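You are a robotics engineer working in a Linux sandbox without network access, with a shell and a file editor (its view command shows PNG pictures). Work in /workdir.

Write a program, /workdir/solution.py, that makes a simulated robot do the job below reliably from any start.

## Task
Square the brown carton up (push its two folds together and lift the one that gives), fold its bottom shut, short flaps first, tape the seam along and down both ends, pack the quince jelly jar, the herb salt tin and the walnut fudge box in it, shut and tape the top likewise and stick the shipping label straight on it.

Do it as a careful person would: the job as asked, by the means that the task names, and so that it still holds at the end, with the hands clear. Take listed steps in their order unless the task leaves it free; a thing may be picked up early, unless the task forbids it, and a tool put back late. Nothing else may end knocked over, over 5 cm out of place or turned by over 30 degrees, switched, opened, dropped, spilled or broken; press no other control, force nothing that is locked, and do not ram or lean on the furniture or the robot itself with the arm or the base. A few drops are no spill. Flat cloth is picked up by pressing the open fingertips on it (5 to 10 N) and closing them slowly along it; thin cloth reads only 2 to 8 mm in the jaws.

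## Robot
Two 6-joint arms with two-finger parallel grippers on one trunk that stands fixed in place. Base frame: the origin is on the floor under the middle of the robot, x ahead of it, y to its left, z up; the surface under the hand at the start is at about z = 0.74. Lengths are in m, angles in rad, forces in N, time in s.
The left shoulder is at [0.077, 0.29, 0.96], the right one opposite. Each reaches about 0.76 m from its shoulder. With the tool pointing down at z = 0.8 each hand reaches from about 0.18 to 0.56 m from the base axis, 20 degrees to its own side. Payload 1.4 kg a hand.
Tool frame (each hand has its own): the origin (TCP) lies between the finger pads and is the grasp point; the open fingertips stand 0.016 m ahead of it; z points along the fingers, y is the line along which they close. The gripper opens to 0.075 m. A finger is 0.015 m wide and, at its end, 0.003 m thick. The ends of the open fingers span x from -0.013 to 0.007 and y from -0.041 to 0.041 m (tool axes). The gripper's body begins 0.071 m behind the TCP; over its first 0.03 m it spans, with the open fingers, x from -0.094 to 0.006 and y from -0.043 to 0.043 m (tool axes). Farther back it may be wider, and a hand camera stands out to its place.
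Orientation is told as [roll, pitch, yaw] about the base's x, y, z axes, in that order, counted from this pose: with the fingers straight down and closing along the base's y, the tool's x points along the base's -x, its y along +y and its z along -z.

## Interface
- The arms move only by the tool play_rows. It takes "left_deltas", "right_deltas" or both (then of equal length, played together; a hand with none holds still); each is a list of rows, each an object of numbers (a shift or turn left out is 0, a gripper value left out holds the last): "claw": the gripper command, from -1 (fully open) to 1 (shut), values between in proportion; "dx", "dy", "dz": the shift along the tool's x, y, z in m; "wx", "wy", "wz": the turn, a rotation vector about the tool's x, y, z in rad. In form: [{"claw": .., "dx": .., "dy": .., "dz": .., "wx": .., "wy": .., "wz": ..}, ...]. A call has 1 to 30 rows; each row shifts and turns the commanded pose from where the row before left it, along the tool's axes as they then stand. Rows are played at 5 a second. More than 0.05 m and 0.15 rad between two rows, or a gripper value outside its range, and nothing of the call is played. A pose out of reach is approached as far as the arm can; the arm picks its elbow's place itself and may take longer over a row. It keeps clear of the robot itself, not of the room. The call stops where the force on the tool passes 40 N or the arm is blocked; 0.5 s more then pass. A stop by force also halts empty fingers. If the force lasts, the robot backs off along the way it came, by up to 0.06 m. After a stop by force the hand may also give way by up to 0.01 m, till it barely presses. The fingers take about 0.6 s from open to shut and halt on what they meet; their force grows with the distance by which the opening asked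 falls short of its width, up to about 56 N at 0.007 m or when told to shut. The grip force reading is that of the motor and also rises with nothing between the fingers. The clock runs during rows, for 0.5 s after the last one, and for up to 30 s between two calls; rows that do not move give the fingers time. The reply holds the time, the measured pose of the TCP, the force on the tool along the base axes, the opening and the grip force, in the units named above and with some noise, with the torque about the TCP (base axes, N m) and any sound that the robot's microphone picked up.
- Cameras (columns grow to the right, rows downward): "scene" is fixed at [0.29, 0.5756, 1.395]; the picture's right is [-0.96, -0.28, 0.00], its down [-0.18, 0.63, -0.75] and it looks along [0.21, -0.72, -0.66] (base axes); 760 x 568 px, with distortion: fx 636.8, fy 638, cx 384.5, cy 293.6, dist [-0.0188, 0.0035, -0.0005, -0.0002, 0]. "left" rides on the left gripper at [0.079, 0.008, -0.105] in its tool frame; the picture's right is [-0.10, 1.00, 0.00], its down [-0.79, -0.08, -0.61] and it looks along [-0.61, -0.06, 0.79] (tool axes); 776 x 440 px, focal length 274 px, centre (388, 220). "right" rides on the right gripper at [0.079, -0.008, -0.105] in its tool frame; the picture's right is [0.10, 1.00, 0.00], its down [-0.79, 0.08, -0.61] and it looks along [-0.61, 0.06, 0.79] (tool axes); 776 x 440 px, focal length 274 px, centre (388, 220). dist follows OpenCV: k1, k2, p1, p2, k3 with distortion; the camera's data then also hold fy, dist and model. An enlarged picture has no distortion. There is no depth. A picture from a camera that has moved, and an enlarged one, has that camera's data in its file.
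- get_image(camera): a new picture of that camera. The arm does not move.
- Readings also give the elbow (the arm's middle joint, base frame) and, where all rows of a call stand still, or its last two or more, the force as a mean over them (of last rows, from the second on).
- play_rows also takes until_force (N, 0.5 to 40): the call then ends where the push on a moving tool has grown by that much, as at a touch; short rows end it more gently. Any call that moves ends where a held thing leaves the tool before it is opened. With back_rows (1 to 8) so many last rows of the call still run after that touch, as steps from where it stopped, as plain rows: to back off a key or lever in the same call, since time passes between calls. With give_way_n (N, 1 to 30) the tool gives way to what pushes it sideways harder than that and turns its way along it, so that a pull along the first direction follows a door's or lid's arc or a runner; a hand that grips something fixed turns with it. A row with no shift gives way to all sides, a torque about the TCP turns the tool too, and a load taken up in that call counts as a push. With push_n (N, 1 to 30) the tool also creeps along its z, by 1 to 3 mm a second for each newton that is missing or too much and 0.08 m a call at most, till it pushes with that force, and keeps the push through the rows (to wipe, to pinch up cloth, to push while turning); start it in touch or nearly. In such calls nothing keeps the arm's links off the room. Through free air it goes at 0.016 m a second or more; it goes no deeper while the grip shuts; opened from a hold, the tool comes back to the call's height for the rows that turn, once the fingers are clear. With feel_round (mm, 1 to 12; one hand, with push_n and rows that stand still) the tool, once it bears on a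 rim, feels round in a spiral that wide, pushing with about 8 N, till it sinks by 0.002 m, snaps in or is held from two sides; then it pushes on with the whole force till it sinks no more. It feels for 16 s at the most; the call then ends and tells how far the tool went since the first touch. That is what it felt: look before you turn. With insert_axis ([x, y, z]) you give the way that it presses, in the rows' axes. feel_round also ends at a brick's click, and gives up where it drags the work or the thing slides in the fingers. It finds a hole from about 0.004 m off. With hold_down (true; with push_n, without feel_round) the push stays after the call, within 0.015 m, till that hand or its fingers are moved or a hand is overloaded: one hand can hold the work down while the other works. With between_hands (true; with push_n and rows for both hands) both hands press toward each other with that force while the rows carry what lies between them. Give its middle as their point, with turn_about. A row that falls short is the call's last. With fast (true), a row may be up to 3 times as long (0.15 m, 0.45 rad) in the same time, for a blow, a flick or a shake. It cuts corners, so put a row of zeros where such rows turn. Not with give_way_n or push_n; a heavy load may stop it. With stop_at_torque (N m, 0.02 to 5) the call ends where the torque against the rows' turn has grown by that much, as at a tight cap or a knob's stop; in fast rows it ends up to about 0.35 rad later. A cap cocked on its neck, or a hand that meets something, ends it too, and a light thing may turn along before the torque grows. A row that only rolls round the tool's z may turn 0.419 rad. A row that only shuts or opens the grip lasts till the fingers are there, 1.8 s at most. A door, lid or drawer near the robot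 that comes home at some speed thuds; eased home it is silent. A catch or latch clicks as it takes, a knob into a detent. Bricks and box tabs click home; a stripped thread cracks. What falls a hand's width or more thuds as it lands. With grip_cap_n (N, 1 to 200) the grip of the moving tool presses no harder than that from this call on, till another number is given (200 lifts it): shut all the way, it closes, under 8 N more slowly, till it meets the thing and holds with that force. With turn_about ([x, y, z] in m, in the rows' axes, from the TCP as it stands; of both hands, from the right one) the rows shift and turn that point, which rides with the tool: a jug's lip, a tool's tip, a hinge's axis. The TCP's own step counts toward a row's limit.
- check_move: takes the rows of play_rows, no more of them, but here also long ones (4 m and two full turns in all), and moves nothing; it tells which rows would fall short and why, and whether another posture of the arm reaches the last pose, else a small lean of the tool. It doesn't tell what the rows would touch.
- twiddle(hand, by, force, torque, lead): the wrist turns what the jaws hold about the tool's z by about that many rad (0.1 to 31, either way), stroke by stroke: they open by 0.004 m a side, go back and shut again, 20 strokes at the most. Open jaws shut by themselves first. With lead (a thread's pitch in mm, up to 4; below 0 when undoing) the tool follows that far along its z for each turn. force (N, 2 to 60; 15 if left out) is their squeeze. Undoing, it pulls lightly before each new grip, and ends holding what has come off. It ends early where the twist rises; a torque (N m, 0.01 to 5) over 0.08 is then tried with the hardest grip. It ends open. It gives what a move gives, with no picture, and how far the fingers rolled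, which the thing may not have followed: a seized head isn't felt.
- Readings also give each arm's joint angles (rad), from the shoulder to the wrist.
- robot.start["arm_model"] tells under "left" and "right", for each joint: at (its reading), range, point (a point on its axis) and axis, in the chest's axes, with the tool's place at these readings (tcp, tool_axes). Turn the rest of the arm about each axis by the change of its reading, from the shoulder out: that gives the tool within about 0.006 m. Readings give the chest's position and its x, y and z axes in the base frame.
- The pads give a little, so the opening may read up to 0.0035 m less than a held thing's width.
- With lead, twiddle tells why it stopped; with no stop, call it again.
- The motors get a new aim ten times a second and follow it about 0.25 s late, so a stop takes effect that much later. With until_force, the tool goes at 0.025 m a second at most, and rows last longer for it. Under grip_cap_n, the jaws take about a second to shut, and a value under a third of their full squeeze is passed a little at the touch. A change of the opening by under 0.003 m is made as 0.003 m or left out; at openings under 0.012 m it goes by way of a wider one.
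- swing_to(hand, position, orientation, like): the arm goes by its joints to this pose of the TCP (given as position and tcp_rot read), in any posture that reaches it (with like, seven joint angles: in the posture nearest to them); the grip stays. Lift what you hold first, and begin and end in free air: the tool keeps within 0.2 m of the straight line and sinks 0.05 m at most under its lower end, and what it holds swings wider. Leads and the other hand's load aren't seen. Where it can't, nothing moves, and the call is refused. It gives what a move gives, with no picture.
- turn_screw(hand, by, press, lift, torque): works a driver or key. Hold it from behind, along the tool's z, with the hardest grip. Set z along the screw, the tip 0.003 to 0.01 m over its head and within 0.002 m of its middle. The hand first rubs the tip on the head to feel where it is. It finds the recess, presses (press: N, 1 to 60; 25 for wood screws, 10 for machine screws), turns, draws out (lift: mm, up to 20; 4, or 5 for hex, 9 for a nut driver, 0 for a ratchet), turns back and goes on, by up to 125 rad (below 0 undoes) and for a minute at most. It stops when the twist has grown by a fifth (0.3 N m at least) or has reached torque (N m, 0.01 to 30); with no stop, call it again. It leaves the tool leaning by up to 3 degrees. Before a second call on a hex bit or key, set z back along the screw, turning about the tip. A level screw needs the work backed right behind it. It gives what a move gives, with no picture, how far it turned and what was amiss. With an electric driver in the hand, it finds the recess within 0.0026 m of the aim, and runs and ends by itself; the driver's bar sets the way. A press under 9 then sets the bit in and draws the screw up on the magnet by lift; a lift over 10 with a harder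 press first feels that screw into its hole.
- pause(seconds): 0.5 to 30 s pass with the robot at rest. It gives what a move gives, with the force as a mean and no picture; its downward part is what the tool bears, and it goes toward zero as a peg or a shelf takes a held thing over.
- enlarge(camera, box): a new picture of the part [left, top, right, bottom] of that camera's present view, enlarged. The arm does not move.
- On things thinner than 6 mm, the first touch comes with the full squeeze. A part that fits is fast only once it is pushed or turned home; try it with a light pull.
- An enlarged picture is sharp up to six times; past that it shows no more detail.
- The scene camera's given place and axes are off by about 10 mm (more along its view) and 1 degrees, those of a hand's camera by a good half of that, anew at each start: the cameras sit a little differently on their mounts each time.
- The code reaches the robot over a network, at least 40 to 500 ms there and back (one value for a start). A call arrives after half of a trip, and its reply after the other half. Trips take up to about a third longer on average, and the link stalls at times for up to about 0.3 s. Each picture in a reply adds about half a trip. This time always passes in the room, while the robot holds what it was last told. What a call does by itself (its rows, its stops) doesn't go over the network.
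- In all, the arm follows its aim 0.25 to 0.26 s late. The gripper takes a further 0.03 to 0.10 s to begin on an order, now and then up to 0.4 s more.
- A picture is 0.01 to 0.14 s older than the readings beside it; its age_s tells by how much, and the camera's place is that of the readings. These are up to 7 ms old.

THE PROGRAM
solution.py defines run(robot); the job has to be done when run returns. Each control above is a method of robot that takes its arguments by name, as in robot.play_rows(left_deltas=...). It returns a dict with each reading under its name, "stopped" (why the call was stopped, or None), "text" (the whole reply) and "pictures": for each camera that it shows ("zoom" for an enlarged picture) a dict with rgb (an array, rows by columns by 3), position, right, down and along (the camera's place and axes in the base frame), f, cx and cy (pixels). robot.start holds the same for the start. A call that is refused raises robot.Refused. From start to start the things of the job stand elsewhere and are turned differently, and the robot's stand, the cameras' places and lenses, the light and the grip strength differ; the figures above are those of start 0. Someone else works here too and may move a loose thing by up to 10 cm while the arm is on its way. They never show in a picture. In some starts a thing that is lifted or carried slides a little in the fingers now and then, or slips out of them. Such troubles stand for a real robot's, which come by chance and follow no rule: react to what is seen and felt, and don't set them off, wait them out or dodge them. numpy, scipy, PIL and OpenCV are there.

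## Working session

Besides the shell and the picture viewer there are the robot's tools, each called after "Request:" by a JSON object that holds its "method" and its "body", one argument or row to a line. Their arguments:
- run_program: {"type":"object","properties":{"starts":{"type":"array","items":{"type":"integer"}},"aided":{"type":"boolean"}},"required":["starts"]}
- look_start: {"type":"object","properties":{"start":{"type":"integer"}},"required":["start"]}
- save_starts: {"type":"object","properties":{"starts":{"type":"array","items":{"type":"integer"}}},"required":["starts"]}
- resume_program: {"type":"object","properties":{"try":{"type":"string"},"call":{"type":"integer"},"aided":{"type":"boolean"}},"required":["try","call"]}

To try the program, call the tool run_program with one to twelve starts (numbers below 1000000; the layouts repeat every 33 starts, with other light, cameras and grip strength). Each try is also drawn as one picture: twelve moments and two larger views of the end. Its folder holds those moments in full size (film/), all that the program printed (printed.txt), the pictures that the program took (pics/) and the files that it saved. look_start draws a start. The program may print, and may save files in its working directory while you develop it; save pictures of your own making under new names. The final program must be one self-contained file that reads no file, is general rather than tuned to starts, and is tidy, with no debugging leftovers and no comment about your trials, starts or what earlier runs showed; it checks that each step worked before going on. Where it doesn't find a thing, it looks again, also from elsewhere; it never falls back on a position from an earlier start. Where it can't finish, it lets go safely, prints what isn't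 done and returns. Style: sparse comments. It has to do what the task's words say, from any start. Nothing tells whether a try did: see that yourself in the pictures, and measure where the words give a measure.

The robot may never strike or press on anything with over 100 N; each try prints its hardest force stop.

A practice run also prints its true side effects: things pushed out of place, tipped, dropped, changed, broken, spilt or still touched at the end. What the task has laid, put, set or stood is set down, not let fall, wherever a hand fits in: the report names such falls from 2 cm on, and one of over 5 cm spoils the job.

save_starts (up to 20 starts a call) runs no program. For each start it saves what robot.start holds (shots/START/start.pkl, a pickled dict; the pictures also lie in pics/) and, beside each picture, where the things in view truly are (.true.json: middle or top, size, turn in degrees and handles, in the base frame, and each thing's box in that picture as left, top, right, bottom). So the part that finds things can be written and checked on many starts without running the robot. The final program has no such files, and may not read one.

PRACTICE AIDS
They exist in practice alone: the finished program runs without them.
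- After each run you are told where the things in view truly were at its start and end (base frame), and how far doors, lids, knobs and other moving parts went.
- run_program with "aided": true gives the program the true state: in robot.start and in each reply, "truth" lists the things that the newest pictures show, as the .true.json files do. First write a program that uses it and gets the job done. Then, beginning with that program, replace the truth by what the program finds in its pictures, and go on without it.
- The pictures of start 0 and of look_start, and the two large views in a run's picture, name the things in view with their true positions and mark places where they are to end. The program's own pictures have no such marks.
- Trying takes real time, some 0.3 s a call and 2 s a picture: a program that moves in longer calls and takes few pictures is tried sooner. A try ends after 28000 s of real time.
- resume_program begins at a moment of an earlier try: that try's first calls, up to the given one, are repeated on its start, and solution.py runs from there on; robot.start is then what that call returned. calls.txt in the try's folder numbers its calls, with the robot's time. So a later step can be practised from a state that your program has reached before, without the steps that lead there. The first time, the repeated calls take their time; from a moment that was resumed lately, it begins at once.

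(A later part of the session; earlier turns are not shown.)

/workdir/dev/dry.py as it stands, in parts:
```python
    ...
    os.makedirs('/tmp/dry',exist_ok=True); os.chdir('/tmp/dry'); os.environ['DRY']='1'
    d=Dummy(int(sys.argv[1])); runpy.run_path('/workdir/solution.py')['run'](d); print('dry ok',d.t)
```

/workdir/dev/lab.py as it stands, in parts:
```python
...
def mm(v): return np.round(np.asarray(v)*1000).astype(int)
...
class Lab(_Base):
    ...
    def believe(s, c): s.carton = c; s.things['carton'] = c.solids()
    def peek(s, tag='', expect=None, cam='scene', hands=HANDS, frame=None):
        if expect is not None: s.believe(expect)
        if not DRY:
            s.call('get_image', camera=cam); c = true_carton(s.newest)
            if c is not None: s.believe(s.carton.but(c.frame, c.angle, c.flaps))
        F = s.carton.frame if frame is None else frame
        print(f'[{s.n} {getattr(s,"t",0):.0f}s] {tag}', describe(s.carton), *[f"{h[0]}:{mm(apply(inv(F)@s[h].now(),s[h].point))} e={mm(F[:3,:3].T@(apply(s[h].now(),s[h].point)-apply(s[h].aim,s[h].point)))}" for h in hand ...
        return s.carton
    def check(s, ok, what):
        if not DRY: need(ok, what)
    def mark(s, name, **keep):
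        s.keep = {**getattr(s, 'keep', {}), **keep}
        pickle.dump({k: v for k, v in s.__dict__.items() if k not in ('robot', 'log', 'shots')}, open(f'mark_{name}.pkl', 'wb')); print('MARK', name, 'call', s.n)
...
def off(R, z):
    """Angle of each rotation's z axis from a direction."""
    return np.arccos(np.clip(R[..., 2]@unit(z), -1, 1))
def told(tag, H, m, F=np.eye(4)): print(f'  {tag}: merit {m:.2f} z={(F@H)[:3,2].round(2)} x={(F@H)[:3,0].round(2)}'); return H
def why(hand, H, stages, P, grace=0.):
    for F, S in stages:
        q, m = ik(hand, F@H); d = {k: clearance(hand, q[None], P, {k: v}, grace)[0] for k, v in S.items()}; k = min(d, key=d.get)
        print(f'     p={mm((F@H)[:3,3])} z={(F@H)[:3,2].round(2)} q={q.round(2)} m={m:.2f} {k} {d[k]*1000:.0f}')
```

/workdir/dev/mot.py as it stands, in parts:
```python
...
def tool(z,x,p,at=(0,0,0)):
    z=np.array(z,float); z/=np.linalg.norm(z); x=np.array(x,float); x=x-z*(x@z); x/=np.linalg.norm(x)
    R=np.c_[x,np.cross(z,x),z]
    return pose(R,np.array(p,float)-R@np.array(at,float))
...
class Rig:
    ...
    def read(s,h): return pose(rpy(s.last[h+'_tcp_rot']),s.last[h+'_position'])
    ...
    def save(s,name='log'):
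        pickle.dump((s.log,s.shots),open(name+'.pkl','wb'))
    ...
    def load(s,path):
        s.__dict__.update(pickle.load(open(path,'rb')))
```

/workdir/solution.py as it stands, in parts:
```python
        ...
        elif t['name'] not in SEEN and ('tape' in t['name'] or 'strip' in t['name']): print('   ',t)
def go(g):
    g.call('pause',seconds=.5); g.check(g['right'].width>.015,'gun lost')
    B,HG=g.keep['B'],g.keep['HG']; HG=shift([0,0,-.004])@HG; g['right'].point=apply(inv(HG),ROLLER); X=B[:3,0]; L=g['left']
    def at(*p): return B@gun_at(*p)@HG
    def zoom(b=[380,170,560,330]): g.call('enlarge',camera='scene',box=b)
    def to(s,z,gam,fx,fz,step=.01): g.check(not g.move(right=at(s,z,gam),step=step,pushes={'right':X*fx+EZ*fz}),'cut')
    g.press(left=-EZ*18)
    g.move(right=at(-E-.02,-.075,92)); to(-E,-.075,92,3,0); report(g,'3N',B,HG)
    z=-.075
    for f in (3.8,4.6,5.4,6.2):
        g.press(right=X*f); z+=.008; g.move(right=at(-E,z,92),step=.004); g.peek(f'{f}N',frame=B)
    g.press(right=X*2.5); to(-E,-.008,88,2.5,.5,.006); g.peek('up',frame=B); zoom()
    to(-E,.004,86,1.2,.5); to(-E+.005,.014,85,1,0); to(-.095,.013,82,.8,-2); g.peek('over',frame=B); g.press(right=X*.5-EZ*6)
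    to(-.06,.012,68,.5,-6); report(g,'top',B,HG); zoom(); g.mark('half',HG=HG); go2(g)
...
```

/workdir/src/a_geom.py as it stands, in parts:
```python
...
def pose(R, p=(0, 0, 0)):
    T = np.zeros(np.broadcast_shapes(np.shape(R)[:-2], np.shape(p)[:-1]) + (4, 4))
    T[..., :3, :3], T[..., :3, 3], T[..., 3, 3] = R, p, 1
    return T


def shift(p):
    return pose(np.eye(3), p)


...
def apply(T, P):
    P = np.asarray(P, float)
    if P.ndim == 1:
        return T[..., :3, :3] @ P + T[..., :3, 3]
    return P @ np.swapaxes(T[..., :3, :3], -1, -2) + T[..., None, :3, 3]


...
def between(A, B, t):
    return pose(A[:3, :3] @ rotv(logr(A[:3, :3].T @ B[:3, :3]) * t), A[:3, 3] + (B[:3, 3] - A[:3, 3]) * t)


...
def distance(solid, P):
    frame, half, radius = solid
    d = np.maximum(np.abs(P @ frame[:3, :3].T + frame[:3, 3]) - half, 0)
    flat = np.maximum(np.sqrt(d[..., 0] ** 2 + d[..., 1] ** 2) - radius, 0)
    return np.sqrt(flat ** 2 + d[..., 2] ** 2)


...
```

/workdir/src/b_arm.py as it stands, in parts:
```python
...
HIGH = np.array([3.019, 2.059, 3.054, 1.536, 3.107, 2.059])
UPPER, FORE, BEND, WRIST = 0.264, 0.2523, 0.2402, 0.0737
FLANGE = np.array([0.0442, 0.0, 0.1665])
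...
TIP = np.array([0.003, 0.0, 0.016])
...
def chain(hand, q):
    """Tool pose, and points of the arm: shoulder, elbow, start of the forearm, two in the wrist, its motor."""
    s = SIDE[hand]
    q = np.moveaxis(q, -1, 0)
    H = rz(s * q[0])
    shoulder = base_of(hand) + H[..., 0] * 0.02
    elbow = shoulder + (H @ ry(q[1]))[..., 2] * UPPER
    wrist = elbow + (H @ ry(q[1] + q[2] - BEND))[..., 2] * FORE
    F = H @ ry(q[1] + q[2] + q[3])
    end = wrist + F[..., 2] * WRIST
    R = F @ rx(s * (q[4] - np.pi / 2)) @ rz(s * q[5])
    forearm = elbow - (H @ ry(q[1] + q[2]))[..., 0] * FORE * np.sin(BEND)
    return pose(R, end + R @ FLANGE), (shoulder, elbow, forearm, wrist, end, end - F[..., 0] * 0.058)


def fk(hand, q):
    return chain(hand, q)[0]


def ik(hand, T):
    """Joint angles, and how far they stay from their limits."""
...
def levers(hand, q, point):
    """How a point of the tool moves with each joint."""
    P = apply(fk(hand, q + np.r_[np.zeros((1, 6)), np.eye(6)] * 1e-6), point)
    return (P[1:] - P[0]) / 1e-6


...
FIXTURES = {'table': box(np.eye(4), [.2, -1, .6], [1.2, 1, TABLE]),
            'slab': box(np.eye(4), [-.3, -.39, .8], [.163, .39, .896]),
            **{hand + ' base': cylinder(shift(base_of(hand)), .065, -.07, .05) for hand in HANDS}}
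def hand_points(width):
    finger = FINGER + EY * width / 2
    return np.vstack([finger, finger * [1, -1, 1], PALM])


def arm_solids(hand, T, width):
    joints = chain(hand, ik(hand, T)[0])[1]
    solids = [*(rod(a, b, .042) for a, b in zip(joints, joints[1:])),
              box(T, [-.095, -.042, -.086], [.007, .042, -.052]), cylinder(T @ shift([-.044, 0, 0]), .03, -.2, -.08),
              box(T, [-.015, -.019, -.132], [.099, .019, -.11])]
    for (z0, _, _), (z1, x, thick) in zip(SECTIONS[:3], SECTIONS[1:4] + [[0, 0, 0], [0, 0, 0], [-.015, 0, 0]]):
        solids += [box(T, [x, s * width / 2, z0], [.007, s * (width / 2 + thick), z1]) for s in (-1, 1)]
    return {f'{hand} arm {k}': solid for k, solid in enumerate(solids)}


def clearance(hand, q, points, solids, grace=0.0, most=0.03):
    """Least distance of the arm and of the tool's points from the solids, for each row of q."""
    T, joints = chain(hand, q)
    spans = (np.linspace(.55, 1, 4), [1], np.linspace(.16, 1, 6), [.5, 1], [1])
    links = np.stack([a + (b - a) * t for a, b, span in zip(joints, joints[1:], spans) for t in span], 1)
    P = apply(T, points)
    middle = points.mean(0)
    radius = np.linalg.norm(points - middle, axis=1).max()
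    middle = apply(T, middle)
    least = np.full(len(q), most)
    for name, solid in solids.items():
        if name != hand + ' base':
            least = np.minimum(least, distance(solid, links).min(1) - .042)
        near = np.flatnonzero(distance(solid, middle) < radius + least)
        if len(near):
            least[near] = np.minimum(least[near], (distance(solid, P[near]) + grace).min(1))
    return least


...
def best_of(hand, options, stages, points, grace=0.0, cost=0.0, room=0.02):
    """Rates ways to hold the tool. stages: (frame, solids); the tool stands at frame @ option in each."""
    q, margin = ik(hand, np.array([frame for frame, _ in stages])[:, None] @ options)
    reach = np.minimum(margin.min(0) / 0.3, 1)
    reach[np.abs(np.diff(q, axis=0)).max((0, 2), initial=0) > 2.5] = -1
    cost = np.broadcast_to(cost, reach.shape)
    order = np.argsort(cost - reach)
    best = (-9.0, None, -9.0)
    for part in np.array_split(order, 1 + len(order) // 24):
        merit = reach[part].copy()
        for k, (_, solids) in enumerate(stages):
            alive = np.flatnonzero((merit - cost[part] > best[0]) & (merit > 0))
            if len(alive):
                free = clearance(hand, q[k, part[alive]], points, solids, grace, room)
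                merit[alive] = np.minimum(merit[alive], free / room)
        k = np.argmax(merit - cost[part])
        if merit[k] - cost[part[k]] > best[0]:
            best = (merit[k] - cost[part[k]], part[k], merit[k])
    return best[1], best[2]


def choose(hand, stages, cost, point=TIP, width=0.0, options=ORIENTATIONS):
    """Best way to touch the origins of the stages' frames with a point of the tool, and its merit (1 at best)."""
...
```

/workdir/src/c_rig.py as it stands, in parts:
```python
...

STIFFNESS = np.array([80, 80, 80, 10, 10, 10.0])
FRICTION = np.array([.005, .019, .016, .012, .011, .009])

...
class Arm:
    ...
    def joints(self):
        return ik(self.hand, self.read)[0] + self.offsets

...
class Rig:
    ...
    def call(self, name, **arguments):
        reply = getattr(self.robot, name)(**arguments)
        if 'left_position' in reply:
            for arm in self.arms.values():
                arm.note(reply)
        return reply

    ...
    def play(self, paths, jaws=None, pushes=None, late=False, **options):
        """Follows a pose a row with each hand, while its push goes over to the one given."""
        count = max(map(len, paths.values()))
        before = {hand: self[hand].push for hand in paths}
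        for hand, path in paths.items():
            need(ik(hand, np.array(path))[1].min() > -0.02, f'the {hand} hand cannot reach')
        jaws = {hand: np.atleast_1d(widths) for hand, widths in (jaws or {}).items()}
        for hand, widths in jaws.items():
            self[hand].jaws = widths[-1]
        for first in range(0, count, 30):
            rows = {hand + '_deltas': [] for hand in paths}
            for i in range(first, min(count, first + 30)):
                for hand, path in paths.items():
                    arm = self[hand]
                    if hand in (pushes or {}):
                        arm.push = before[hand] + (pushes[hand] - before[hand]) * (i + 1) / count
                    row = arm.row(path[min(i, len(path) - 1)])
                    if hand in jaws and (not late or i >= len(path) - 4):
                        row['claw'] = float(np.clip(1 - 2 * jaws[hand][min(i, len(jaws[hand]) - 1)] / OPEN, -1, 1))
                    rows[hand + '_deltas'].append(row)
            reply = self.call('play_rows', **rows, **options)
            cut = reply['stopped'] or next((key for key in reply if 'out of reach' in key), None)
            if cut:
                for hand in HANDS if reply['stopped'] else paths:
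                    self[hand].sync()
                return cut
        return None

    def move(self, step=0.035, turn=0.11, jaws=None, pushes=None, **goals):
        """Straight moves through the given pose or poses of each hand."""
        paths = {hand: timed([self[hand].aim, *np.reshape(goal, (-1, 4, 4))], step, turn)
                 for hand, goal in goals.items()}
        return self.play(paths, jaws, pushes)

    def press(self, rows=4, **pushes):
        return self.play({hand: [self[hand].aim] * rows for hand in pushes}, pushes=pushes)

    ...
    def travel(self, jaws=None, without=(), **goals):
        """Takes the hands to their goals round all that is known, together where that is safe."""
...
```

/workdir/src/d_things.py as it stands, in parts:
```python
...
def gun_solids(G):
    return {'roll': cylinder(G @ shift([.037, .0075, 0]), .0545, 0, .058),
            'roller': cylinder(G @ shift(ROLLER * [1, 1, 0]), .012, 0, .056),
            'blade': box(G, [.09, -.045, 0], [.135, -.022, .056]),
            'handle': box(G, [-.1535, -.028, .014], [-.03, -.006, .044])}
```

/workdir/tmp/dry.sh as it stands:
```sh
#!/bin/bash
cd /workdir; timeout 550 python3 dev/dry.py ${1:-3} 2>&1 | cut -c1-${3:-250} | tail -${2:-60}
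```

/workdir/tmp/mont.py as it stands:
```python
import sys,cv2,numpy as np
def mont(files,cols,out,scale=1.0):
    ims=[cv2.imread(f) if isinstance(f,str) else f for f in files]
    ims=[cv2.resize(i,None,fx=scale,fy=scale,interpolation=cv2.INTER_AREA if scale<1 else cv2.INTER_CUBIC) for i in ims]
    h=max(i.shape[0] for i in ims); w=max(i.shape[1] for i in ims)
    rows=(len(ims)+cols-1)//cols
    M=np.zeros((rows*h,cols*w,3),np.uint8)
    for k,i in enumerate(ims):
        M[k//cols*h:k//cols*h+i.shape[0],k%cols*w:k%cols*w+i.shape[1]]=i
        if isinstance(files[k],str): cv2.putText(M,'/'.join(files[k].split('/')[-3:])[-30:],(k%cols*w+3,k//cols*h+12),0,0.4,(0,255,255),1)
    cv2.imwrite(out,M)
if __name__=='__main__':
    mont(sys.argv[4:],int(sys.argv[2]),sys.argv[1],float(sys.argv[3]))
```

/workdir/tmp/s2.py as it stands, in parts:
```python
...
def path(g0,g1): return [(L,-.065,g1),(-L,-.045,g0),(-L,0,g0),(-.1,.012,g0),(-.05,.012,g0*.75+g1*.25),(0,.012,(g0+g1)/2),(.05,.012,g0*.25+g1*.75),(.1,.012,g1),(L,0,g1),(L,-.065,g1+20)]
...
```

Request:
{"method": "resume_program", "body": {
  "try": "058_start3",
  "call": 144,
  "aided": true
}}

```text
start 3: the program ran to its end; ended at 293 s after 44 calls; force stops 0; side effects: parcel front bottom is still touched; parcel gun is still touched; picture: runs/061_start3/film.png
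truly, at the start (base frame, m): brown carton middle [0.445, -0.167, 0.742], turned -90.0 degrees; quince jelly jar middle [0.446, 0.01, 0.777], turned -90.0 degrees; brown carton inside top [0.398, -0.167, 0.816], turned -90.0 degrees; herb salt tin middle [0.446, 0.11, 0.77], turned -90.0 degrees; walnut fudge box middle [0.317, 0.093, 0.758], turned 64.0 degrees; shipping label middle [0.559, 0.05, 0.815], turned -90.0 degrees; brown carton left bottom flap middle [0.359, -0.135, 0.748], turned to 0.0 degrees (shut 90.0, open 0.0); brown carton front bottom flap middle [0.355, -0.167, 0.742], turned to 0.0 degrees (shut 90.0, open 0.0); brown carton left wall middle [0.445, -0.135, 0.748], turned to 2.0 degrees (shut 90.0, open 0.0); brown carton back bottom flap middle [0.355, -0.312, 0.751], turned to 0.0 degrees (shut 90.0, open 0.0); brown carton right bottom flap middle [0.359, -0.345, 0.744], turned to -0.0 degrees (shut 90.0, open 0.0); brown carton back wall middle [0.445, -0.312, 0.751], turned to 178.0 degrees (shut 90.0, open 0.0); brown carton left top flap middle [0.532, -0.135, 0.748], turned to 0.0 degrees (shut 90.0, open 0.0); brown carton front top flap middle [0.536, -0.167, 0.742], turned to 0.0 degrees (shut 90.0, open 0.0); brown carton right wall middle [0.445, -0.345, 0.744], turned to 2.0 degrees (shut 90.0, open 0.0); label stand middle [0.589, 0.05, 0.777], turned -90.0 degrees
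truly, at the end (base frame, m): brown carton middle [0.498, -0.135, 0.866], turned 129.0 degrees; brown carton inside top [0.44, -0.182, 0.914], turned 129.0 degrees; herb salt tin middle [0.446, 0.11, 0.77], turned -90.0 degrees; walnut fudge box middle [0.317, 0.093, 0.758], turned 64.0 degrees; shipping label middle [0.559, 0.05, 0.815], turned -90.0 degrees; brown carton front bottom flap middle [0.469, -0.159, 0.92], turned to 89.8 degrees (shut 90.0, open 0.0); red tape gun middle [0.327, -0.04, 1.05], turned -49.0 degrees; brown carton right bottom flap middle [0.394, -0.126, 0.916], turned to 90.0 degrees (shut 90.0, open 0.0); brown carton left bottom flap middle [0.483, -0.234, 0.916], turned to 90.0 degrees (shut 90.0, open 0.0); brown carton back bottom flap middle [0.407, -0.201, 0.919], turned to 90.3 degrees (shut 90.0, open 0.0); brown carton right wall middle [0.372, -0.096, 0.866], turned to 87.8 degrees (shut 90.0, open 0.0); brown carton left wall middle [0.505, -0.263, 0.866], turned to 87.8 degrees (shut 90.0, open 0.0); brown carton back wall middle [0.379, -0.224, 0.866], turned to 92.2 degrees (shut 90.0, open 0.0); brown carton left top flap middle [0.505, -0.264, 0.78], turned to -1.3 degrees (shut 90.0, open 0.0); brown carton back top flap middle [0.379, -0.224, 0.776], turned to 0.5 degrees (shut 90.0, open 0.0); label stand middle [0.589, 0.05, 0.777], turned -90.0 degrees
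truly, parts that move: brown carton left bottom flap turns from 90 (shut) to 0 (open) degrees: 0 at the start, 0 to 90 on the way, 90 at the end; brown carton front bottom flap turns from 90 (shut) to 0 (open) degrees: 0 at the start, 0 to 90.3 on the way, 89.8 at the end; brown carton left wall turns from 90 (shut) to 0 (open) degrees: 2 at the start, 2 to 87.8 on the way, 87.8 at the end; brown carton back bottom flap turns from 90 (shut) to 0 (open) degrees: 0 at the start, 0 to 90.3 on the way, 90.3 at the end; brown carton right bottom flap turns from 90 (shut) to 0 (open) degrees: -0 at the start, -0 to 90 on the way, 90 at the end; brown carton back wall turns from 90 (shut) to 0 (open) degrees: 178 at the start, 92.2 to 178 on the way, 92.2 at the end; brown carton left top flap turns from 90 (shut) to 0 (open) degrees: 0 at the start, -1.3 to 0 on the way, -1.3 at the end; brown carton front top flap turns from 90 (shut) to 0 (open) degrees: 0 at the start, 0 to 0 on the way, 0 at the end
 mid=[ 439 -180  866] x=[-0.62  0.78  0.  ] y=[ 0.  0. -1.] wall=87.8 bb=90 fb=90 lb=90 rb=90 l:[ 40   1 -10] e=[  1   2 -10] r:[-119    2  -64] e=[ 1  2 -5]
[158 251s] 5.4N mid=[ 439 -180  866] x=[-0.62  0.78  0.  ] y=[ 0.  0. -1.] wall=87.8 bb=90 fb=90 lb=90 rb=90 l:[ 40   1 -10] e=[  1   2 -10] r:[-118    2  -56] e=[ 2  2 -5]
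  TEXT 160 heard: rip
[161 254s] 6.2N mid=[ 439 -180  866] x=[-0.62  0.78  0.  ] y=[ 0.  0. -1.] wall=87.8 bb=90 fb=90 lb=90 rb=90 l:[ 40   1 -10] e=[  1   2 -10] r:[-117    3  -49] e=[ 3  3 -6]
[164 259s] up mid=[ 439 -180  866] x=[-0.62  0.78  0.  ] y=[ 0.  0. -1.] wall=87.8 bb=90 fb=90 lb=90 rb=90 l:[ 40   1 -10] e=[  1   2 -10] r:[-120   -2  -10] e=[ 0 -2 -2]
[169 264s] over mid=[ 439 -180  866] x=[-0.62  0.78  0.  ] y=[ 0.  0. -1.] wall=87.8 bb=90 fb=90 lb=90 rb=90 l:[ 40   1 -10] e=[  1   2 -10] r:[-87   1  13] e=[8 1 0]
  TEXT 170 heard: snap, rip
  TEXT 171 heard: rip
[172 269s] top mid=[ 439 -180  866] x=[-0.62  0.78  0.  ] y=[ 0.  0. -1.] wall=87.8 bb=90 fb=90 lb=90 rb=90 l:[ 40   1 -10] e=[  1   2 -10] r:[-61   1  12] e=[-1  1  0]
    gun err [4 1 0] handle [ 5  4 -1] 92 [0.917, 1.25]
MARK half call 173
  press: merit 0.46 z=[ 0.23 -0.54 -0.81] x=[-0.46 -0.79  0.4 ]
[177 278s] left off mid=[ 439 -180  866] x=[-0.62  0.78  0.  ] y=[ 0.  0. -1.] wall=87.8 bb=90 fb=90 lb=90 rb=90 l:[   2 -117   20] e=[2 3 0] r:[-60   2  12] e=[0 2 0]
  TEXT 178 heard: rip, rip
[179 282s] lid mid=[ 439 -180  866] x=[-0.62  0.78  0.  ] y=[ 0.  0. -1.] wall=87.8 bb=90 fb=90 lb=90 rb=90 r:[ 3  1 12] e=[3 1 0]
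  TEXT 180 heard: rip
[181 285s] lid mid=[ 439 -180  866] x=[-0.62  0.78  0.  ] y=[ 0.  0. -1.] wall=87.8 bb=90 fb=90 lb=90 rb=90 r:[49  0 11] e=[-1  0 -1]
  TEXT 182 heard: rip
[183 288s] lid mid=[ 439 -180  866] x=[-0.62  0.78  0.  ] y=[ 0.  0. -1.] wall=87.8 bb=90 fb=90 lb=90 rb=90 r:[86  2 11] e=[-4  2 -1]
  TEXT 185 left hand out of reach, approached as far as the arm can: row 4 (row 4: the arm would meet the other arm; short by 0.008 m and 0.017 rad)
  TEXT 186 left hand out of reach, approached as far as the arm can: row 1 (row 1: the arm would meet the other arm; short by 0.03 m and 0.087 rad)
[187 292s] left on mid=[ 439 -180  866] x=[-0.62  0.78  0.  ] y=[ 0.  0. -1.] wall=87.8 bb=90 fb=90 lb=90 rb=90 l:[ -8 -49   2] e=[0 0 0] r:[86  2 11] e=[-4  2 -1]
MARK late call 187
  TEXT 188 right hand out of reach, approached as far as the arm can: row 1 (row 1: the arm would meet the other arm; short by 0.004 m and 0.017 rad)
FAILED cut
```

```bash
cd /workdir; head -8 runs/061_start3/printed.txt | sed -e 's/mid=.*rb=90//'; python tmp/mont.py tmp/a.png 2 0.9 runs/061_start3/pics/*_zoom.png $(ls runs/061_start3/pics/*scene.png | tail -3 | sed -n '1p;3p')
```

```text
[149 240s] 3N  l:[ 40   1 -10] e=[  1   2 -10] r:[-122    1  -76] e=[-1  1 -1]
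    gun err [2 3 0] handle [3 6 0] 93 [0.827, 1.141]
[152 244s] 3.8N  l:[ 40   1 -10] e=[  1   2 -10] r:[-121    1  -71] e=[ 0  1 -4]
[155 247s] 4.6N  l:[ 40   1 -10] e=[  1   2 -10] r:[-119    2  -64] e=[ 1  2 -5]
[158 251s] 5.4N  l:[ 40   1 -10] e=[  1   2 -10] r:[-118    2  -56] e=[ 2  2 -5]
  TEXT 160 heard: rip
[161 254s] 6.2N  l:[ 40   1 -10] e=[  1   2 -10] r:[-117    3  -49] e=[ 3  3 -6]
[164 259s] up  l:[ 40   1 -10] e=[  1   2 -10] r:[-120   -2  -10] e=[ 0 -2 -2]
```

View /workdir/tmp/a.png

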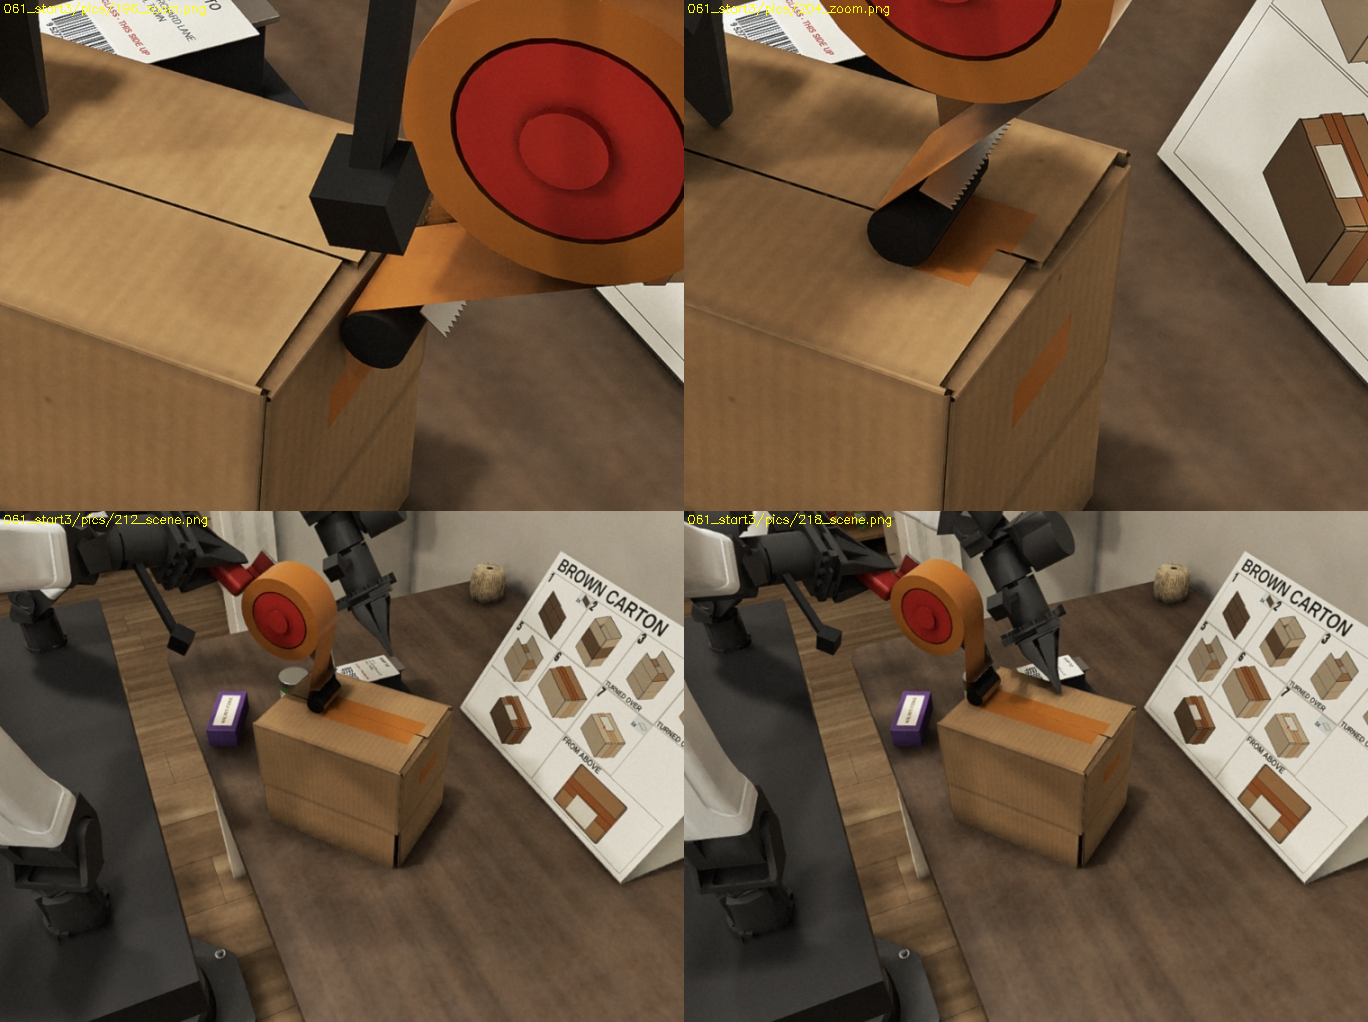

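```bash
cd /workdir; cat runs/061_start3/pics/204_zoom.json; python - <<'E'
import sys,json; sys.path.insert(0,'/workdir/dev')
from lab import *
k=pickle.load(open('/workdir/runs/061_start3/mark_half.pkl','rb')); B=k['keep']['B']
c=json.load(open('/workdir/runs/061_start3/pics/204_zoom.json'))
R=np.c_[c['right'],c['down'],c['along']]; p=np.array(c['position'])
def hit(u,v,axis,val):
    u=(u-684)/.9; v=v/.9
    d=B[:3,:3].T@R@[(u-c['cx'])/c['f'],(v-c['cy'])/c['f'],1]; o=apply(inv(B),p); return mm(o+d*(val-o[axis])/d[axis])
for q in [(947,397),(1130,168),(1012,427),(1014,378),(1070,352),(1072,312)]: print(q,hit(*q,0,-.1085))
for q in [(967,286),(1037,215),(1025,258),(945,388),(1118,152)]: print(q,hit(*q,2,0))
E
```

```text
{"position": [0.1991, -0.7743, 1.4222], "right": [0.9212, -0.389, 0.0], "down": [-0.2656, -0.629, -0.7306], "along": [0.2842, 0.673, -0.6828], "f": 2423.1, "cx": 75.6, "cy": 438.8, "age_s": 0.038}(947, 397) [-108   34  -22]
(1130, 168) [-108 -146  -41]
(1012, 427) [-108  -37  -97]
(1014, 378) [-108  -33  -67]
(1070, 352) [-108  -99 -106]
(1072, 312) [-108  -94  -80]
(967, 286) [-99   0   0]
(1037, 215) [-105  -49    0]
(1025, 258) [-111  -24    0]
(945, 388) [-115   52    0]
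(1118, 152) [-117 -100    0]
```

```bash
cd /workdir; cat > tmp/t61.py <<'E'
import sys,json; sys.path.insert(0,'/workdir/dev')
from lab import *
k=pickle.load(open('/workdir/runs/061_start3/mark_late.pkl','rb')); B=k['keep']['B']; HG=k['keep']['HG']; L,R=k['arms']['left'],k['arms']['right']
for nm,TL,TR in (('true',L.now(),R.now()),('read',L.read,R.read),('cmd',L.command,R.command)):
    q=ik('left',TL)[0]; S={**arm_solids('right',TR,.022),**gun_solids(TR@inv(HG))}
    print(nm,{n.split()[-1]:(int(1e3*clearance('left',q[None],hand_points(0),{n:s},most=.2)[0]),int(1e3*distance(s,apply(TL,hand_points(0))).min())) for n,s in S.items()})
    print([mm(p) for p in chain('left',q)[1]],mm(TL[:3,3])); print([mm(p) for p in chain('right',ik('right',TR)[0])[1]],mm(TR[:3,3]))
def gun_at(s,z,gam):
    c,n=np.cos(rad(gam)),np.sin(rad(gam)); R=np.array([[-c,-n,0],[0,0,1],[-n,c,0]]); return pose(R,np.array([s,0,z])-R@ROLLER)
for p in [(-.1205,0,88),(-.1,.012,80),(0,.012,54),(.1085,.012,30),(.1205,-.06,30),(.1205,-.06,55)]:
    q,m=ik('right',B@gun_at(*p)@HG); J=levers('right',q,R.point)@B[:3,:3]; print(p,q.round(2),round(m,2),'\n',(J.T@(J/STIFFNESS[:,None])*1e3).round(1).tolist())
E
python tmp/t61.py
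```

```text
true {'0': (200, 314), '1': (200, 358), '2': (177, 238), '3': (119, 238), '4': (91, 238), '5': (37, 163), '6': (76, 206), '7': (131, 161), '8': (39, 109), '9': (58, 120), '10': (34, 122), '11': (53, 133), '12': (34, 139), '13': (54, 150), 'roll': (27, 27), 'roller': (33, 33), 'blade': (18, 18), 'handle': (25, 110)}
[array([ 76, 288, 960]), array([ 236,  160, 1127]), array([ 249,  150, 1184]), array([ 433,    3, 1116]), array([ 464,  -21, 1054]), array([ 502,  -52, 1084])] [ 480 -145  935]
[array([  66, -281,  960]), array([  56, -314, 1222]), array([  65, -284, 1273]), array([ 122,  -83, 1144]), array([ 142,  -16, 1121]), array([ 147,    1, 1176])] [ 303    7 1065]
read {'0': (200, 318), '1': (200, 360), '2': (181, 236), '3': (123, 236), '4': (94, 236), '5': (43, 158), '6': (81, 203), '7': (138, 172), '8': (47, 112), '9': (63, 123), '10': (43, 125), '11': (58, 137), '12': (41, 143), '13': (58, 155), 'roll': (28, 28), 'roller': (53, 53), 'blade': (37, 37), 'handle': (28, 115)}
[array([ 76, 288, 960]), array([ 237,  163, 1128]), array([ 250,  153, 1186]), array([ 436,    8, 1118]), array([ 467,  -16, 1056]), array([ 505,  -46, 1087])] [ 480 -143  940]
[array([  66, -281,  960]), array([  56, -314, 1222]), array([  65, -284, 1273]), array([ 122,  -84, 1144]), array([ 141,  -16, 1121]), array([ 147,    1, 1175])] [ 302    5 1062]
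cmd {'0': (200, 317), '1': (200, 356), '2': (175, 239), '3': (117, 240), '4': (90, 240), '5': (31, 165), '6': (74, 210), '7': (131, 177), '8': (41, 116), '9': (58, 130), '10': (34, 128), '11': (50, 142), '12': (34, 144), '13': (48, 159), 'roll': (30, 30), 'roller': (62, 62), 'blade': (49, 49), 'handle': (22, 118)}
[array([ 76, 288, 960]), array([ 237,  163, 1128]), array([ 250,  153, 1186]), array([ 436,    8, 1118]), array([ 467,  -16, 1056]), array([ 505,  -46, 1087])] [ 480 -143  940]
[array([  65, -281,  960]), array([  58, -308, 1222]), array([  66, -278, 1274]), array([ 122,  -77, 1146]), array([ 141,   -9, 1124]), array([ 145,    8, 1180])] [ 299   20 1064]
(-0.1205, 0, 88) [-0.2   0.14  1.55  0.38  0.78 -0.41] 0.74 
 [[18.3, 2.6, -2.9], [2.6, 6.7, -4.4], [-2.9, -4.4, 6.1]]
(-0.1, 0.012, 80) [-0.07 -0.03  1.71  0.33  0.93 -0.45] 0.89 
 [[16.8, 2.3, -4.6], [2.3, 8.0, -5.7], [-4.6, -5.7, 7.6]]
(0, 0.012, 54) [ 0.69 -0.39  2.18  0.08  1.79 -0.59] 0.87 
 [[9.8, -3.7, -3.0], [-3.7, 10.8, -6.4], [-3.0, -6.4, 9.4]]
(0.1085, 0.012, 30) [ 1.37 -0.03  2.22 -0.3   2.55 -0.8 ] 0.56 
 [[8.5, -5.9, -3.2], [-5.9, 6.5, 0.8], [-3.2, 0.8, 5.7]]
(0.1205, -0.06, 30) [ 1.4   0.15  2.35 -0.6   2.58 -0.78] 0.53 
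 [[9.0, -6.1, -3.1], [-6.1, 6.6, 0.8], [-3.1, 0.8, 5.4]]
(0.1205, -0.06, 55) [ 1.13 -0.23  2.33 -0.17  2.2  -0.42] 0.72 
 [[12.0, -6.1, -1.1], [-6.1, 8.7, -4.2], [-1.1, -4.2, 5.9]]
```

```bash
cd /workdir; cat dev/col.py; python - <<'E'
from PIL import Image
im=Image.open('/workdir/runs/061_start3/film.png'); print(im.size); im.crop((0,600,1280,1000)).save('/workdir/tmp/a.png')
E
```

```text
from vis import *
def boxpts(lo,hi,step=.012):
    g=[np.linspace(a,b,max(2,int((b-a)/step)+1)) for a,b in zip(lo,hi)]
    P=np.stack(np.meshgrid(*g,indexing='ij'),-1).reshape(-1,3)
    return P[((np.isclose(P,lo))|(np.isclose(P,hi))).any(1)]
def parts(width=.075):
    F=np.vstack([[[x,s*(width/2+t*u),z] for x,z,t in PROFILE for u in (0,1)] for s in (-1,1)])
    a=np.linspace(0,6.28,12,endpoint=False)
    return dict(finger=F,body=boxpts([-.095,-.042,-.086],[.007,.042,-.062]),cyl=np.array([[-.044+.029*np.cos(t),.029*np.sin(t),z] for t in a for z in np.arange(-.086,-.2,-.015)]),
      cam=boxpts([.077,-.011,-.132],[.099,.011,-.11]),stalk=np.array([[x,0,-.122] for x in np.arange(-.02,.08,.01)]))
(1280, 1000)
```

View /workdir/tmp/a.png

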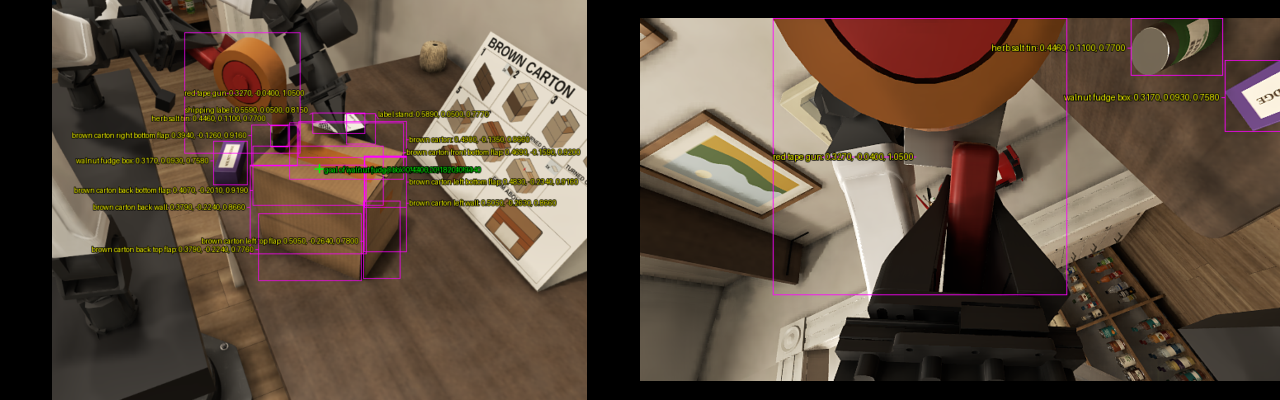

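```bash
cd /workdir
python - <<'E'
s=open('src/b_arm.py').read()
s=s.replace('''    return pose(R, end + R @ FLANGE), (shoulder, elbow, forearm, wrist, end, end - F[..., 0] * 0.058)
''','''    joints = (shoulder, elbow, forearm, wrist, end, end - F[..., 0] * 0.058)
    return pose(R, end + R @ FLANGE), joints, (elbow - H[..., 1] * 0.028, elbow + H[..., 1] * 0.028)
''')
s=s.replace('''"""Tool pose, and points of the arm: shoulder, elbow, start of the forearm, two in the wrist, its motor."""''','''"""Tool pose, points along the arm from the shoulder to the wrist's motor, and the elbow's two sides."""''')
s=s.replace('''    P = apply(fk(hand, q + np.r_[np.zeros((1, 6)), np.eye(6)] * 1e-6), point)
    return (P[1:] - P[0]) / 1e-6
''','''    P = apply(fk(hand, q[..., None, :] + np.r_[np.zeros((1, 6)), np.eye(6)] * 1e-6), point)
    return (P[..., 1:, :] - P[..., :1, :]) / 1e-6


def leaning(hand, q, push, point=TIP):
    """The angles that have to be asked of the soft joints for a push at q."""
    return q + levers(hand, q, point) @ push / STIFFNESS
''')
s=s.replace("UPPER, FORE, BEND","STIFFNESS = np.array([80, 80, 80, 10, 10, 10.0])\nUPPER, FORE, BEND",1)
s=s.replace('''    joints = chain(hand, ik(hand, T)[0])[1]
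    solids = [*(rod(a, b, .042) for a, b in zip(joints, joints[1:])),''','''    _, joints, elbow = chain(hand, ik(hand, T)[0])
    solids = [*(rod(a, b, .042) for a, b in [*zip(joints, joints[1:]), elbow]),''')
s=s.replace("    T, joints = chain(hand, q)\n","    T, joints, elbow = chain(hand, q)\n")
s=s.replace("links = np.stack([a + (b - a) * t for a, b, span in zip(joints, joints[1:], spans) for t in span], 1)","links = np.stack([*elbow, *(a + (b - a) * t for a, b, span in zip(joints, joints[1:], spans) for t in span)], 1)")
s=s.replace('''    """Rates ways to hold the tool. stages: (frame, solids); the tool stands at frame @ option in each."""
    q, margin = ik(hand, np.array([frame for frame, _ in stages])[:, None] @ options)
    reach = np.minimum(margin.min(0) / 0.3, 1)
''','''    """Rates ways to hold the tool. stages: (frame, solids[, push]); the tool stands at frame @ option in each."""
    q, margin = ik(hand, np.array([stage[0] for stage in stages])[:, None] @ options)
    for k, stage in enumerate(stages):
        if len(stage) > 2:
            q[k] = leaning(hand, q[k], stage[2])
            margin[k] = np.minimum(margin[k], ik(hand, fk(hand, q[k]))[1] + 0.15)
    reach = np.minimum(margin.min(0) / 0.3, 1)
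''')
s=s.replace("        for k, (_, solids) in enumerate(stages):\n            alive","        for k, (_, solids, *_) in enumerate(stages):\n            alive")
open('src/b_arm.py','w').write(s)
s=open('src/c_rig.py').read()
s=s.replace("STIFFNESS = np.array([80, 80, 80, 10, 10, 10.0])\n","")
open('src/c_rig.py','w').write(s)
s=open('dev/lab.py').read()
s=s.replace("    for F, S in stages:\n        q, m = ik(hand, F@H); d","    for F, S, *f in stages:\n        q, m = ik(hand, F@H); q = leaning(hand, q, f[0]) if f else q; d")
open('dev/lab.py','w').write(s)
E
python tmp/t61.py | grep cmd
cat > tmp/t62.py <<'E'
import sys,json; sys.path.insert(0,'/workdir/dev')
from lab import *
k=pickle.load(open('/workdir/runs/061_start3/mark_late.pkl','rb')); g=Lab.__new__(Lab); g.__dict__.update(k); B0=k['keep']['B']; HG=k['keep']['HG']; c0=g.carton
def gun_at(s,z,gam):
    c,n=np.cos(rad(gam)),np.sin(rad(gam)); R=np.array([[-c,-n,0],[0,0,1],[-n,c,0]]); return pose(R,np.array([s,0,z])-R@ROLLER)
for d in ([0,0,0],[0,-.05,0],[.03,-.03,0],[0,0,-.072],[0,-.05,-.072]):
  B=shift(d)@B0; g.believe(c0.but(shift(d)@c0.frame))
  for gm in (30,40):
    LATE=[(.09,.012,gm+4),(.1205,0,gm),(.1205,-.06,gm),(.1205,-.06,60)]
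    def arm(p): return arm_solids('right',B@gun_at(*p)@HG,.022)
    def with_gun(p): return {**g.solids(),**gun_solids(B@gun_at(*p)),**arm(p)}
    for s_ in (-.04,0,.04):
        P0=B@shift([s_,-.05,0]); st=[(P0,with_gun(p)) for p in LATE]+[(P0,{**arm(p),**{n:v for n,v in FIXTURES.items() if n!='table'}},-EZ*14) for p in LATE]
        t=time.time(); H,m=choose('left',st,lambda R:off(B[:3,:3]@R,-EZ)*.6); told(f'{d} {gm} {s_} {time.time()-t:.1f}s',H,m,P0)
E
python tmp/t62.py
```

```text
cmd {'0': (200, 317), '1': (200, 356), '2': (160, 239), '3': (95, 240), '4': (76, 240), '5': (200, 334), '6': (9, 165), '7': (49, 210), '8': (108, 177), '9': (41, 116), '10': (58, 130), '11': (34, 128), '12': (50, 142), '13': (34, 144), '14': (47, 159), 'roll': (30, 30), 'roller': (62, 62), 'blade': (49, 49), 'handle': (22, 118)}
  [0, 0, 0] 30 -0.04 0.2s: merit -0.00 z=[ 0.34 -0.38 -0.86] x=[-0.32 -0.91  0.28]
  [0, 0, 0] 30 0 0.3s: merit 0.69 z=[ 0.18 -0.9  -0.39] x=[-0.23  0.35 -0.91]
  [0, 0, 0] 30 0.04 0.2s: merit 0.82 z=[ 0.08 -0.81 -0.58] x=[-0.58  0.44 -0.69]
  [0, 0, 0] 40 -0.04 0.3s: merit 0.56 z=[-0.03 -0.95 -0.3 ] x=[-0.24  0.3  -0.92]
  [0, 0, 0] 40 0 0.3s: merit 0.66 z=[ 0.04 -0.84 -0.55] x=[-0.88  0.24 -0.42]
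  [0, 0, 0] 40 0.04 0.2s: merit 0.82 z=[ 0.08 -0.81 -0.58] x=[-0.58  0.44 -0.69]
  [0, -0.05, 0] 30 -0.04 0.2s: merit 0.33 z=[ 0.39 -0.67 -0.63] x=[-0.64 -0.69  0.33]
  [0, -0.05, 0] 30 0 0.2s: merit 0.80 z=[ 0.12 -0.87 -0.48] x=[-0.29  0.43 -0.85]
  [0, -0.05, 0] 30 0.04 0.2s: merit 0.83 z=[ 0.08 -0.79 -0.6 ] x=[-0.58  0.46 -0.68]
  [0, -0.05, 0] 40 -0.04 0.2s: merit 0.77 z=[ 0.19 -0.9  -0.4 ] x=[-0.07  0.4  -0.91]
  [0, -0.05, 0] 40 0 0.2s: merit 0.81 z=[ 0.11 -0.85 -0.51] x=[-0.22  0.48 -0.85]
  [0, -0.05, 0] 40 0.04 0.2s: merit 0.83 z=[ 0.08 -0.79 -0.6 ] x=[-0.58  0.46 -0.68]
  [0.03, -0.03, 0] 30 -0.04 0.2s: merit -0.00 z=[ 0.69 -0.27 -0.67] x=[-0.58 -0.76 -0.29]
  [0.03, -0.03, 0] 30 0 0.2s: merit 0.29 z=[ 0.01 -0.82 -0.57] x=[-0.55 -0.48  0.69]
  [0.03, -0.03, 0] 30 0.04 0.2s: merit 0.80 z=[ 0.12 -0.84 -0.53] x=[-0.51  0.4  -0.76]
  [0.03, -0.03, 0] 40 -0.04 0.2s: merit 0.50 z=[ 0.06 -0.96 -0.26] x=[-0.07  0.26 -0.96]
  [0.03, -0.03, 0] 40 0 0.2s: merit 0.80 z=[ 0.12 -0.88 -0.45] x=[-0.21  0.42 -0.88]
  [0.03, -0.03, 0] 40 0.04 0.2s: merit 0.81 z=[ 0.1  -0.81 -0.58] x=[-0.58  0.42 -0.7 ]
  [0, 0, -0.072] 30 -0.04 0.3s: merit -0.01 z=[ 0.25 -0.36 -0.9 ] x=[-0.3  -0.91  0.28]
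  [0, 0, -0.072] 30 0 0.3s: merit 0.73 z=[-0.05 -0.87 -0.5 ] x=[-0.54  0.44 -0.71]
  [0, 0, -0.072] 30 0.04 0.3s: merit 0.87 z=[ 0.04 -0.74 -0.68] x=[-0.82  0.36 -0.44]
  [0, 0, -0.072] 40 -0.04 0.3s: merit 0.34 z=[-0.05 -0.82 -0.56] x=[-0.54 -0.45  0.71]
  [0, 0, -0.072] 40 0 0.3s: merit 0.80 z=[ 0.12 -0.82 -0.55] x=[-0.66  0.35 -0.67]
  [0, 0, -0.072] 40 0.04 0.2s: merit 0.89 z=[-0.   -0.73 -0.69] x=[-0.47  0.61 -0.64]
  [0, -0.05, -0.072] 30 -0.04 0.2s: merit 0.68 z=[ 0.09 -0.93 -0.37] x=[-0.02  0.37 -0.93]
  [0, -0.05, -0.072] 30 0 0.2s: merit 0.85 z=[ 0.04 -0.83 -0.55] x=[-0.09  0.54 -0.83]
  [0, -0.05, -0.072] 30 0.04 0.2s: merit 0.87 z=[ 0.04 -0.76 -0.65] x=[-0.46  0.57 -0.68]
  [0, -0.05, -0.072] 40 -0.04 0.2s: merit 0.78 z=[ 0.1  -0.91 -0.4 ] x=[-0.06  0.4  -0.91]
  [0, -0.05, -0.072] 40 0 0.2s: merit 0.85 z=[ 0.04 -0.83 -0.55] x=[-0.09  0.54 -0.83]
  [0, -0.05, -0.072] 40 0.04 0.2s: merit 0.87 z=[ 0.04 -0.76 -0.65] x=[-0.46  0.57 -0.68]
```

```bash
cd /workdir; python - <<'E'
s=open('src/c_rig.py').read()
s=s.replace('''        before = {hand: self[hand].push for hand in paths}
''','''        pushes = {hand: push if np.ndim(push) == 2 else np.linspace(self[hand].push, push, count + 1)[1:]
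                  for hand, push in (pushes or {}).items()}
''')
s=s.replace('''                    if hand in (pushes or {}):
                        arm.push = before[hand] + (pushes[hand] - before[hand]) * (i + 1) / count
''','''                    if hand in pushes:
                        arm.push = pushes[hand][i]
''')
s=s.replace('''    def press(self, rows=4''','''    def trace(self, hand, legs):
        """Goes through legs of (pose, push, rows) without a halt between them."""
        T, push = self[hand].aim, self[hand].push
        path, pushes = [], []
        for goal, force, rows in legs:
            path += [between(T, goal, (k + 1) / rows) for k in range(rows)]
            pushes += list(np.linspace(push, force, rows + 1)[1:])
            T, push = goal, force
        return self.play({hand: path}, pushes={hand: np.array(pushes)})

    def press(self, rows=4''')
open('src/c_rig.py','w').write(s)
s=open('solution.py').read()
i=s.index("def go(g):")
s=s[:i]+'''def tools(g):
    B,HG=g.keep['B'],g.keep['HG']; X=B[:3,0]
    def at(*p): return B@gun_at(*p)@HG
    def legs(*L): g.check(not g.trace('right',[(at(s*1e-3,z*1e-3,gam),X*fx+EZ*fz,n) for s,z,gam,fx,fz,n in L]),'cut'); g.peek(str(L[-1][:3]),frame=B)
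    def zoom(b=[300,130,560,325]): g.call('enlarge',camera='scene',box=b)
    return B,HG,X,at,legs,zoom
def go(g):
    g.call('pause',seconds=.5); g.check(g['right'].width>.015,'gun lost')
    g.keep['HG']=HG=shift([0,0,-.003])@g.keep['HG']; g['right'].point=apply(inv(HG),ROLLER); g.keep['B']=g.keep['B']@shift([-.003,0,.001]); L=g['left']
    B,HG,X,at,legs,zoom=tools(g); e=120.5
    g.press(left=-EZ*17)
    legs((-e-15,-62,84,0,0,4),(-e,-62,84,1.5,0,4),(-e,-62,84,5.5,0,4),(-e,-62,84,5.5,.5,1),(-e,-8,84,5.5,.8,8))
    legs((-e,-8,84,1.5,.5,3),(-e+2,6,84,1.5,.3,2),(-110,9,83,1.5,-.5,2),(-110,8.4,82,2.7,-5,3))
    legs((-110,9,82,1,-.5,3),(-97,13,80,1,0,3),(-97,12,80,.5,-6,3),(-60,12,68,.5,-6,5)); zoom()
    def arm(p): return arm_solids('right',at(*p),.022)
    def with_gun(p): return {**g.solids(),**gun_solids(B@gun_at(*p)),**arm(p)}
    P0=B@shift([.04,-.053,0]); LATE=PATH[4:]
    H,m=choose('left',[(P0,with_gun(p)) for p in LATE]+[(P0,arm(p),-EZ*15) for p in LATE]+[(shift(EZ*.03)@P0,with_gun(LATE[0]))],lambda R:off(B[:3,:3]@R,-EZ)*.6); told('press',H,m,P0)
    g.press(left=0*EZ); g.move(left=shift(EZ*.03)@L.aim); L.point=TIP; g.travel(left=shift(EZ*.03)@P0@H,jaws={'left':0}); g.move(left=P0@H,step=.01,pushes={'left':-EZ*3}); g.press(left=-EZ*15); g.peek('left on',frame=B); g.mark('half'); go2(g)
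def go2(g):
    B,HG,X,at,legs,zoom=tools(g); e=120.5
    legs((0,12,54,.5,-6,6),(50,12,42,.5,-6,5),(98,12,32,.5,-6,5))
    legs((100,12,32,.5,-2,2),(110,8.4,31,0,-1.5,2),(110,8.4,31,-2.3,-5,3))
    legs((111,9,31,0,-1,3),(e+1,3,30,0,-.3,2),(e,-9,30,-1,-.3,2),(e,-9,30,-5.5,-.5,4))
    legs((e,-62,30,-5.5,-.8,7)); g.mark('down')
    for gam in (38,46,54,62): legs((e,-62,gam,-4.5,-.3,3))
    legs((e,-62,62,0,0,3),(e+25,-62,62,0,0,4)); zoom(); g.call('get_image',camera='left'); g.mark('cut')
    g.move(right=[at(.145,.04,50),at(-.08,.04,70)]); B0=B; g.keep['B']=B@shift([0,.045,0]); B,HG,X,at,legs,zoom=tools(g)
    legs((-90,12,70,0,-1,4),(-90,12,70,0,-6,3),(-80,12,70,.5,-6,3)); s=-80
    for d in (15,25,35,45):
        legs((s,12,65,0,-1,3),(s+d,12,60,.3,-1,4),(s+d,12,60,.3,-6,3),(s+d+8,12,60,.5,-6,3)); s+=d+8
    legs((s,12,60,0,0,3),(s,30,60,0,0,3),(s+20,30,55,0,0,3)); zoom()
'''
open('solution.py','w').write(s)
E
bash tmp/dry.sh 3 90 | grep -v 'gun err' | sed -e 's/mid=.*rb=90//' | grep -v '^\[' | grep -v "CLOSE [0-9]* {\('r:(\?[a-z]*\(, bottom)\)\?': [0-9],\? \?\)*}"
```

```text
  CLOSE 146 {'l:(front, bottom)': 0, 'l:(right, bottom)': 2, 'l:(back, bottom)': 0}
  press: merit 0.88 z=[ 0.11 -0.8  -0.59] x=[-0.62  0.41 -0.67]
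  CLOSE 151 {'l:(front, bottom)': 0, 'l:(right, bottom)': 2, 'l:(back, bottom)': 0}
  CLOSE 154 {'l:(front, bottom)': 0, 'l:(right, bottom)': 1}
  CLOSE 155 {'l:(front, bottom)': 0, 'l:(right, bottom)': 1}
MARK half call 155
MARK down call 159
MARK cut call 166
dry ok 61.79999999999998
```

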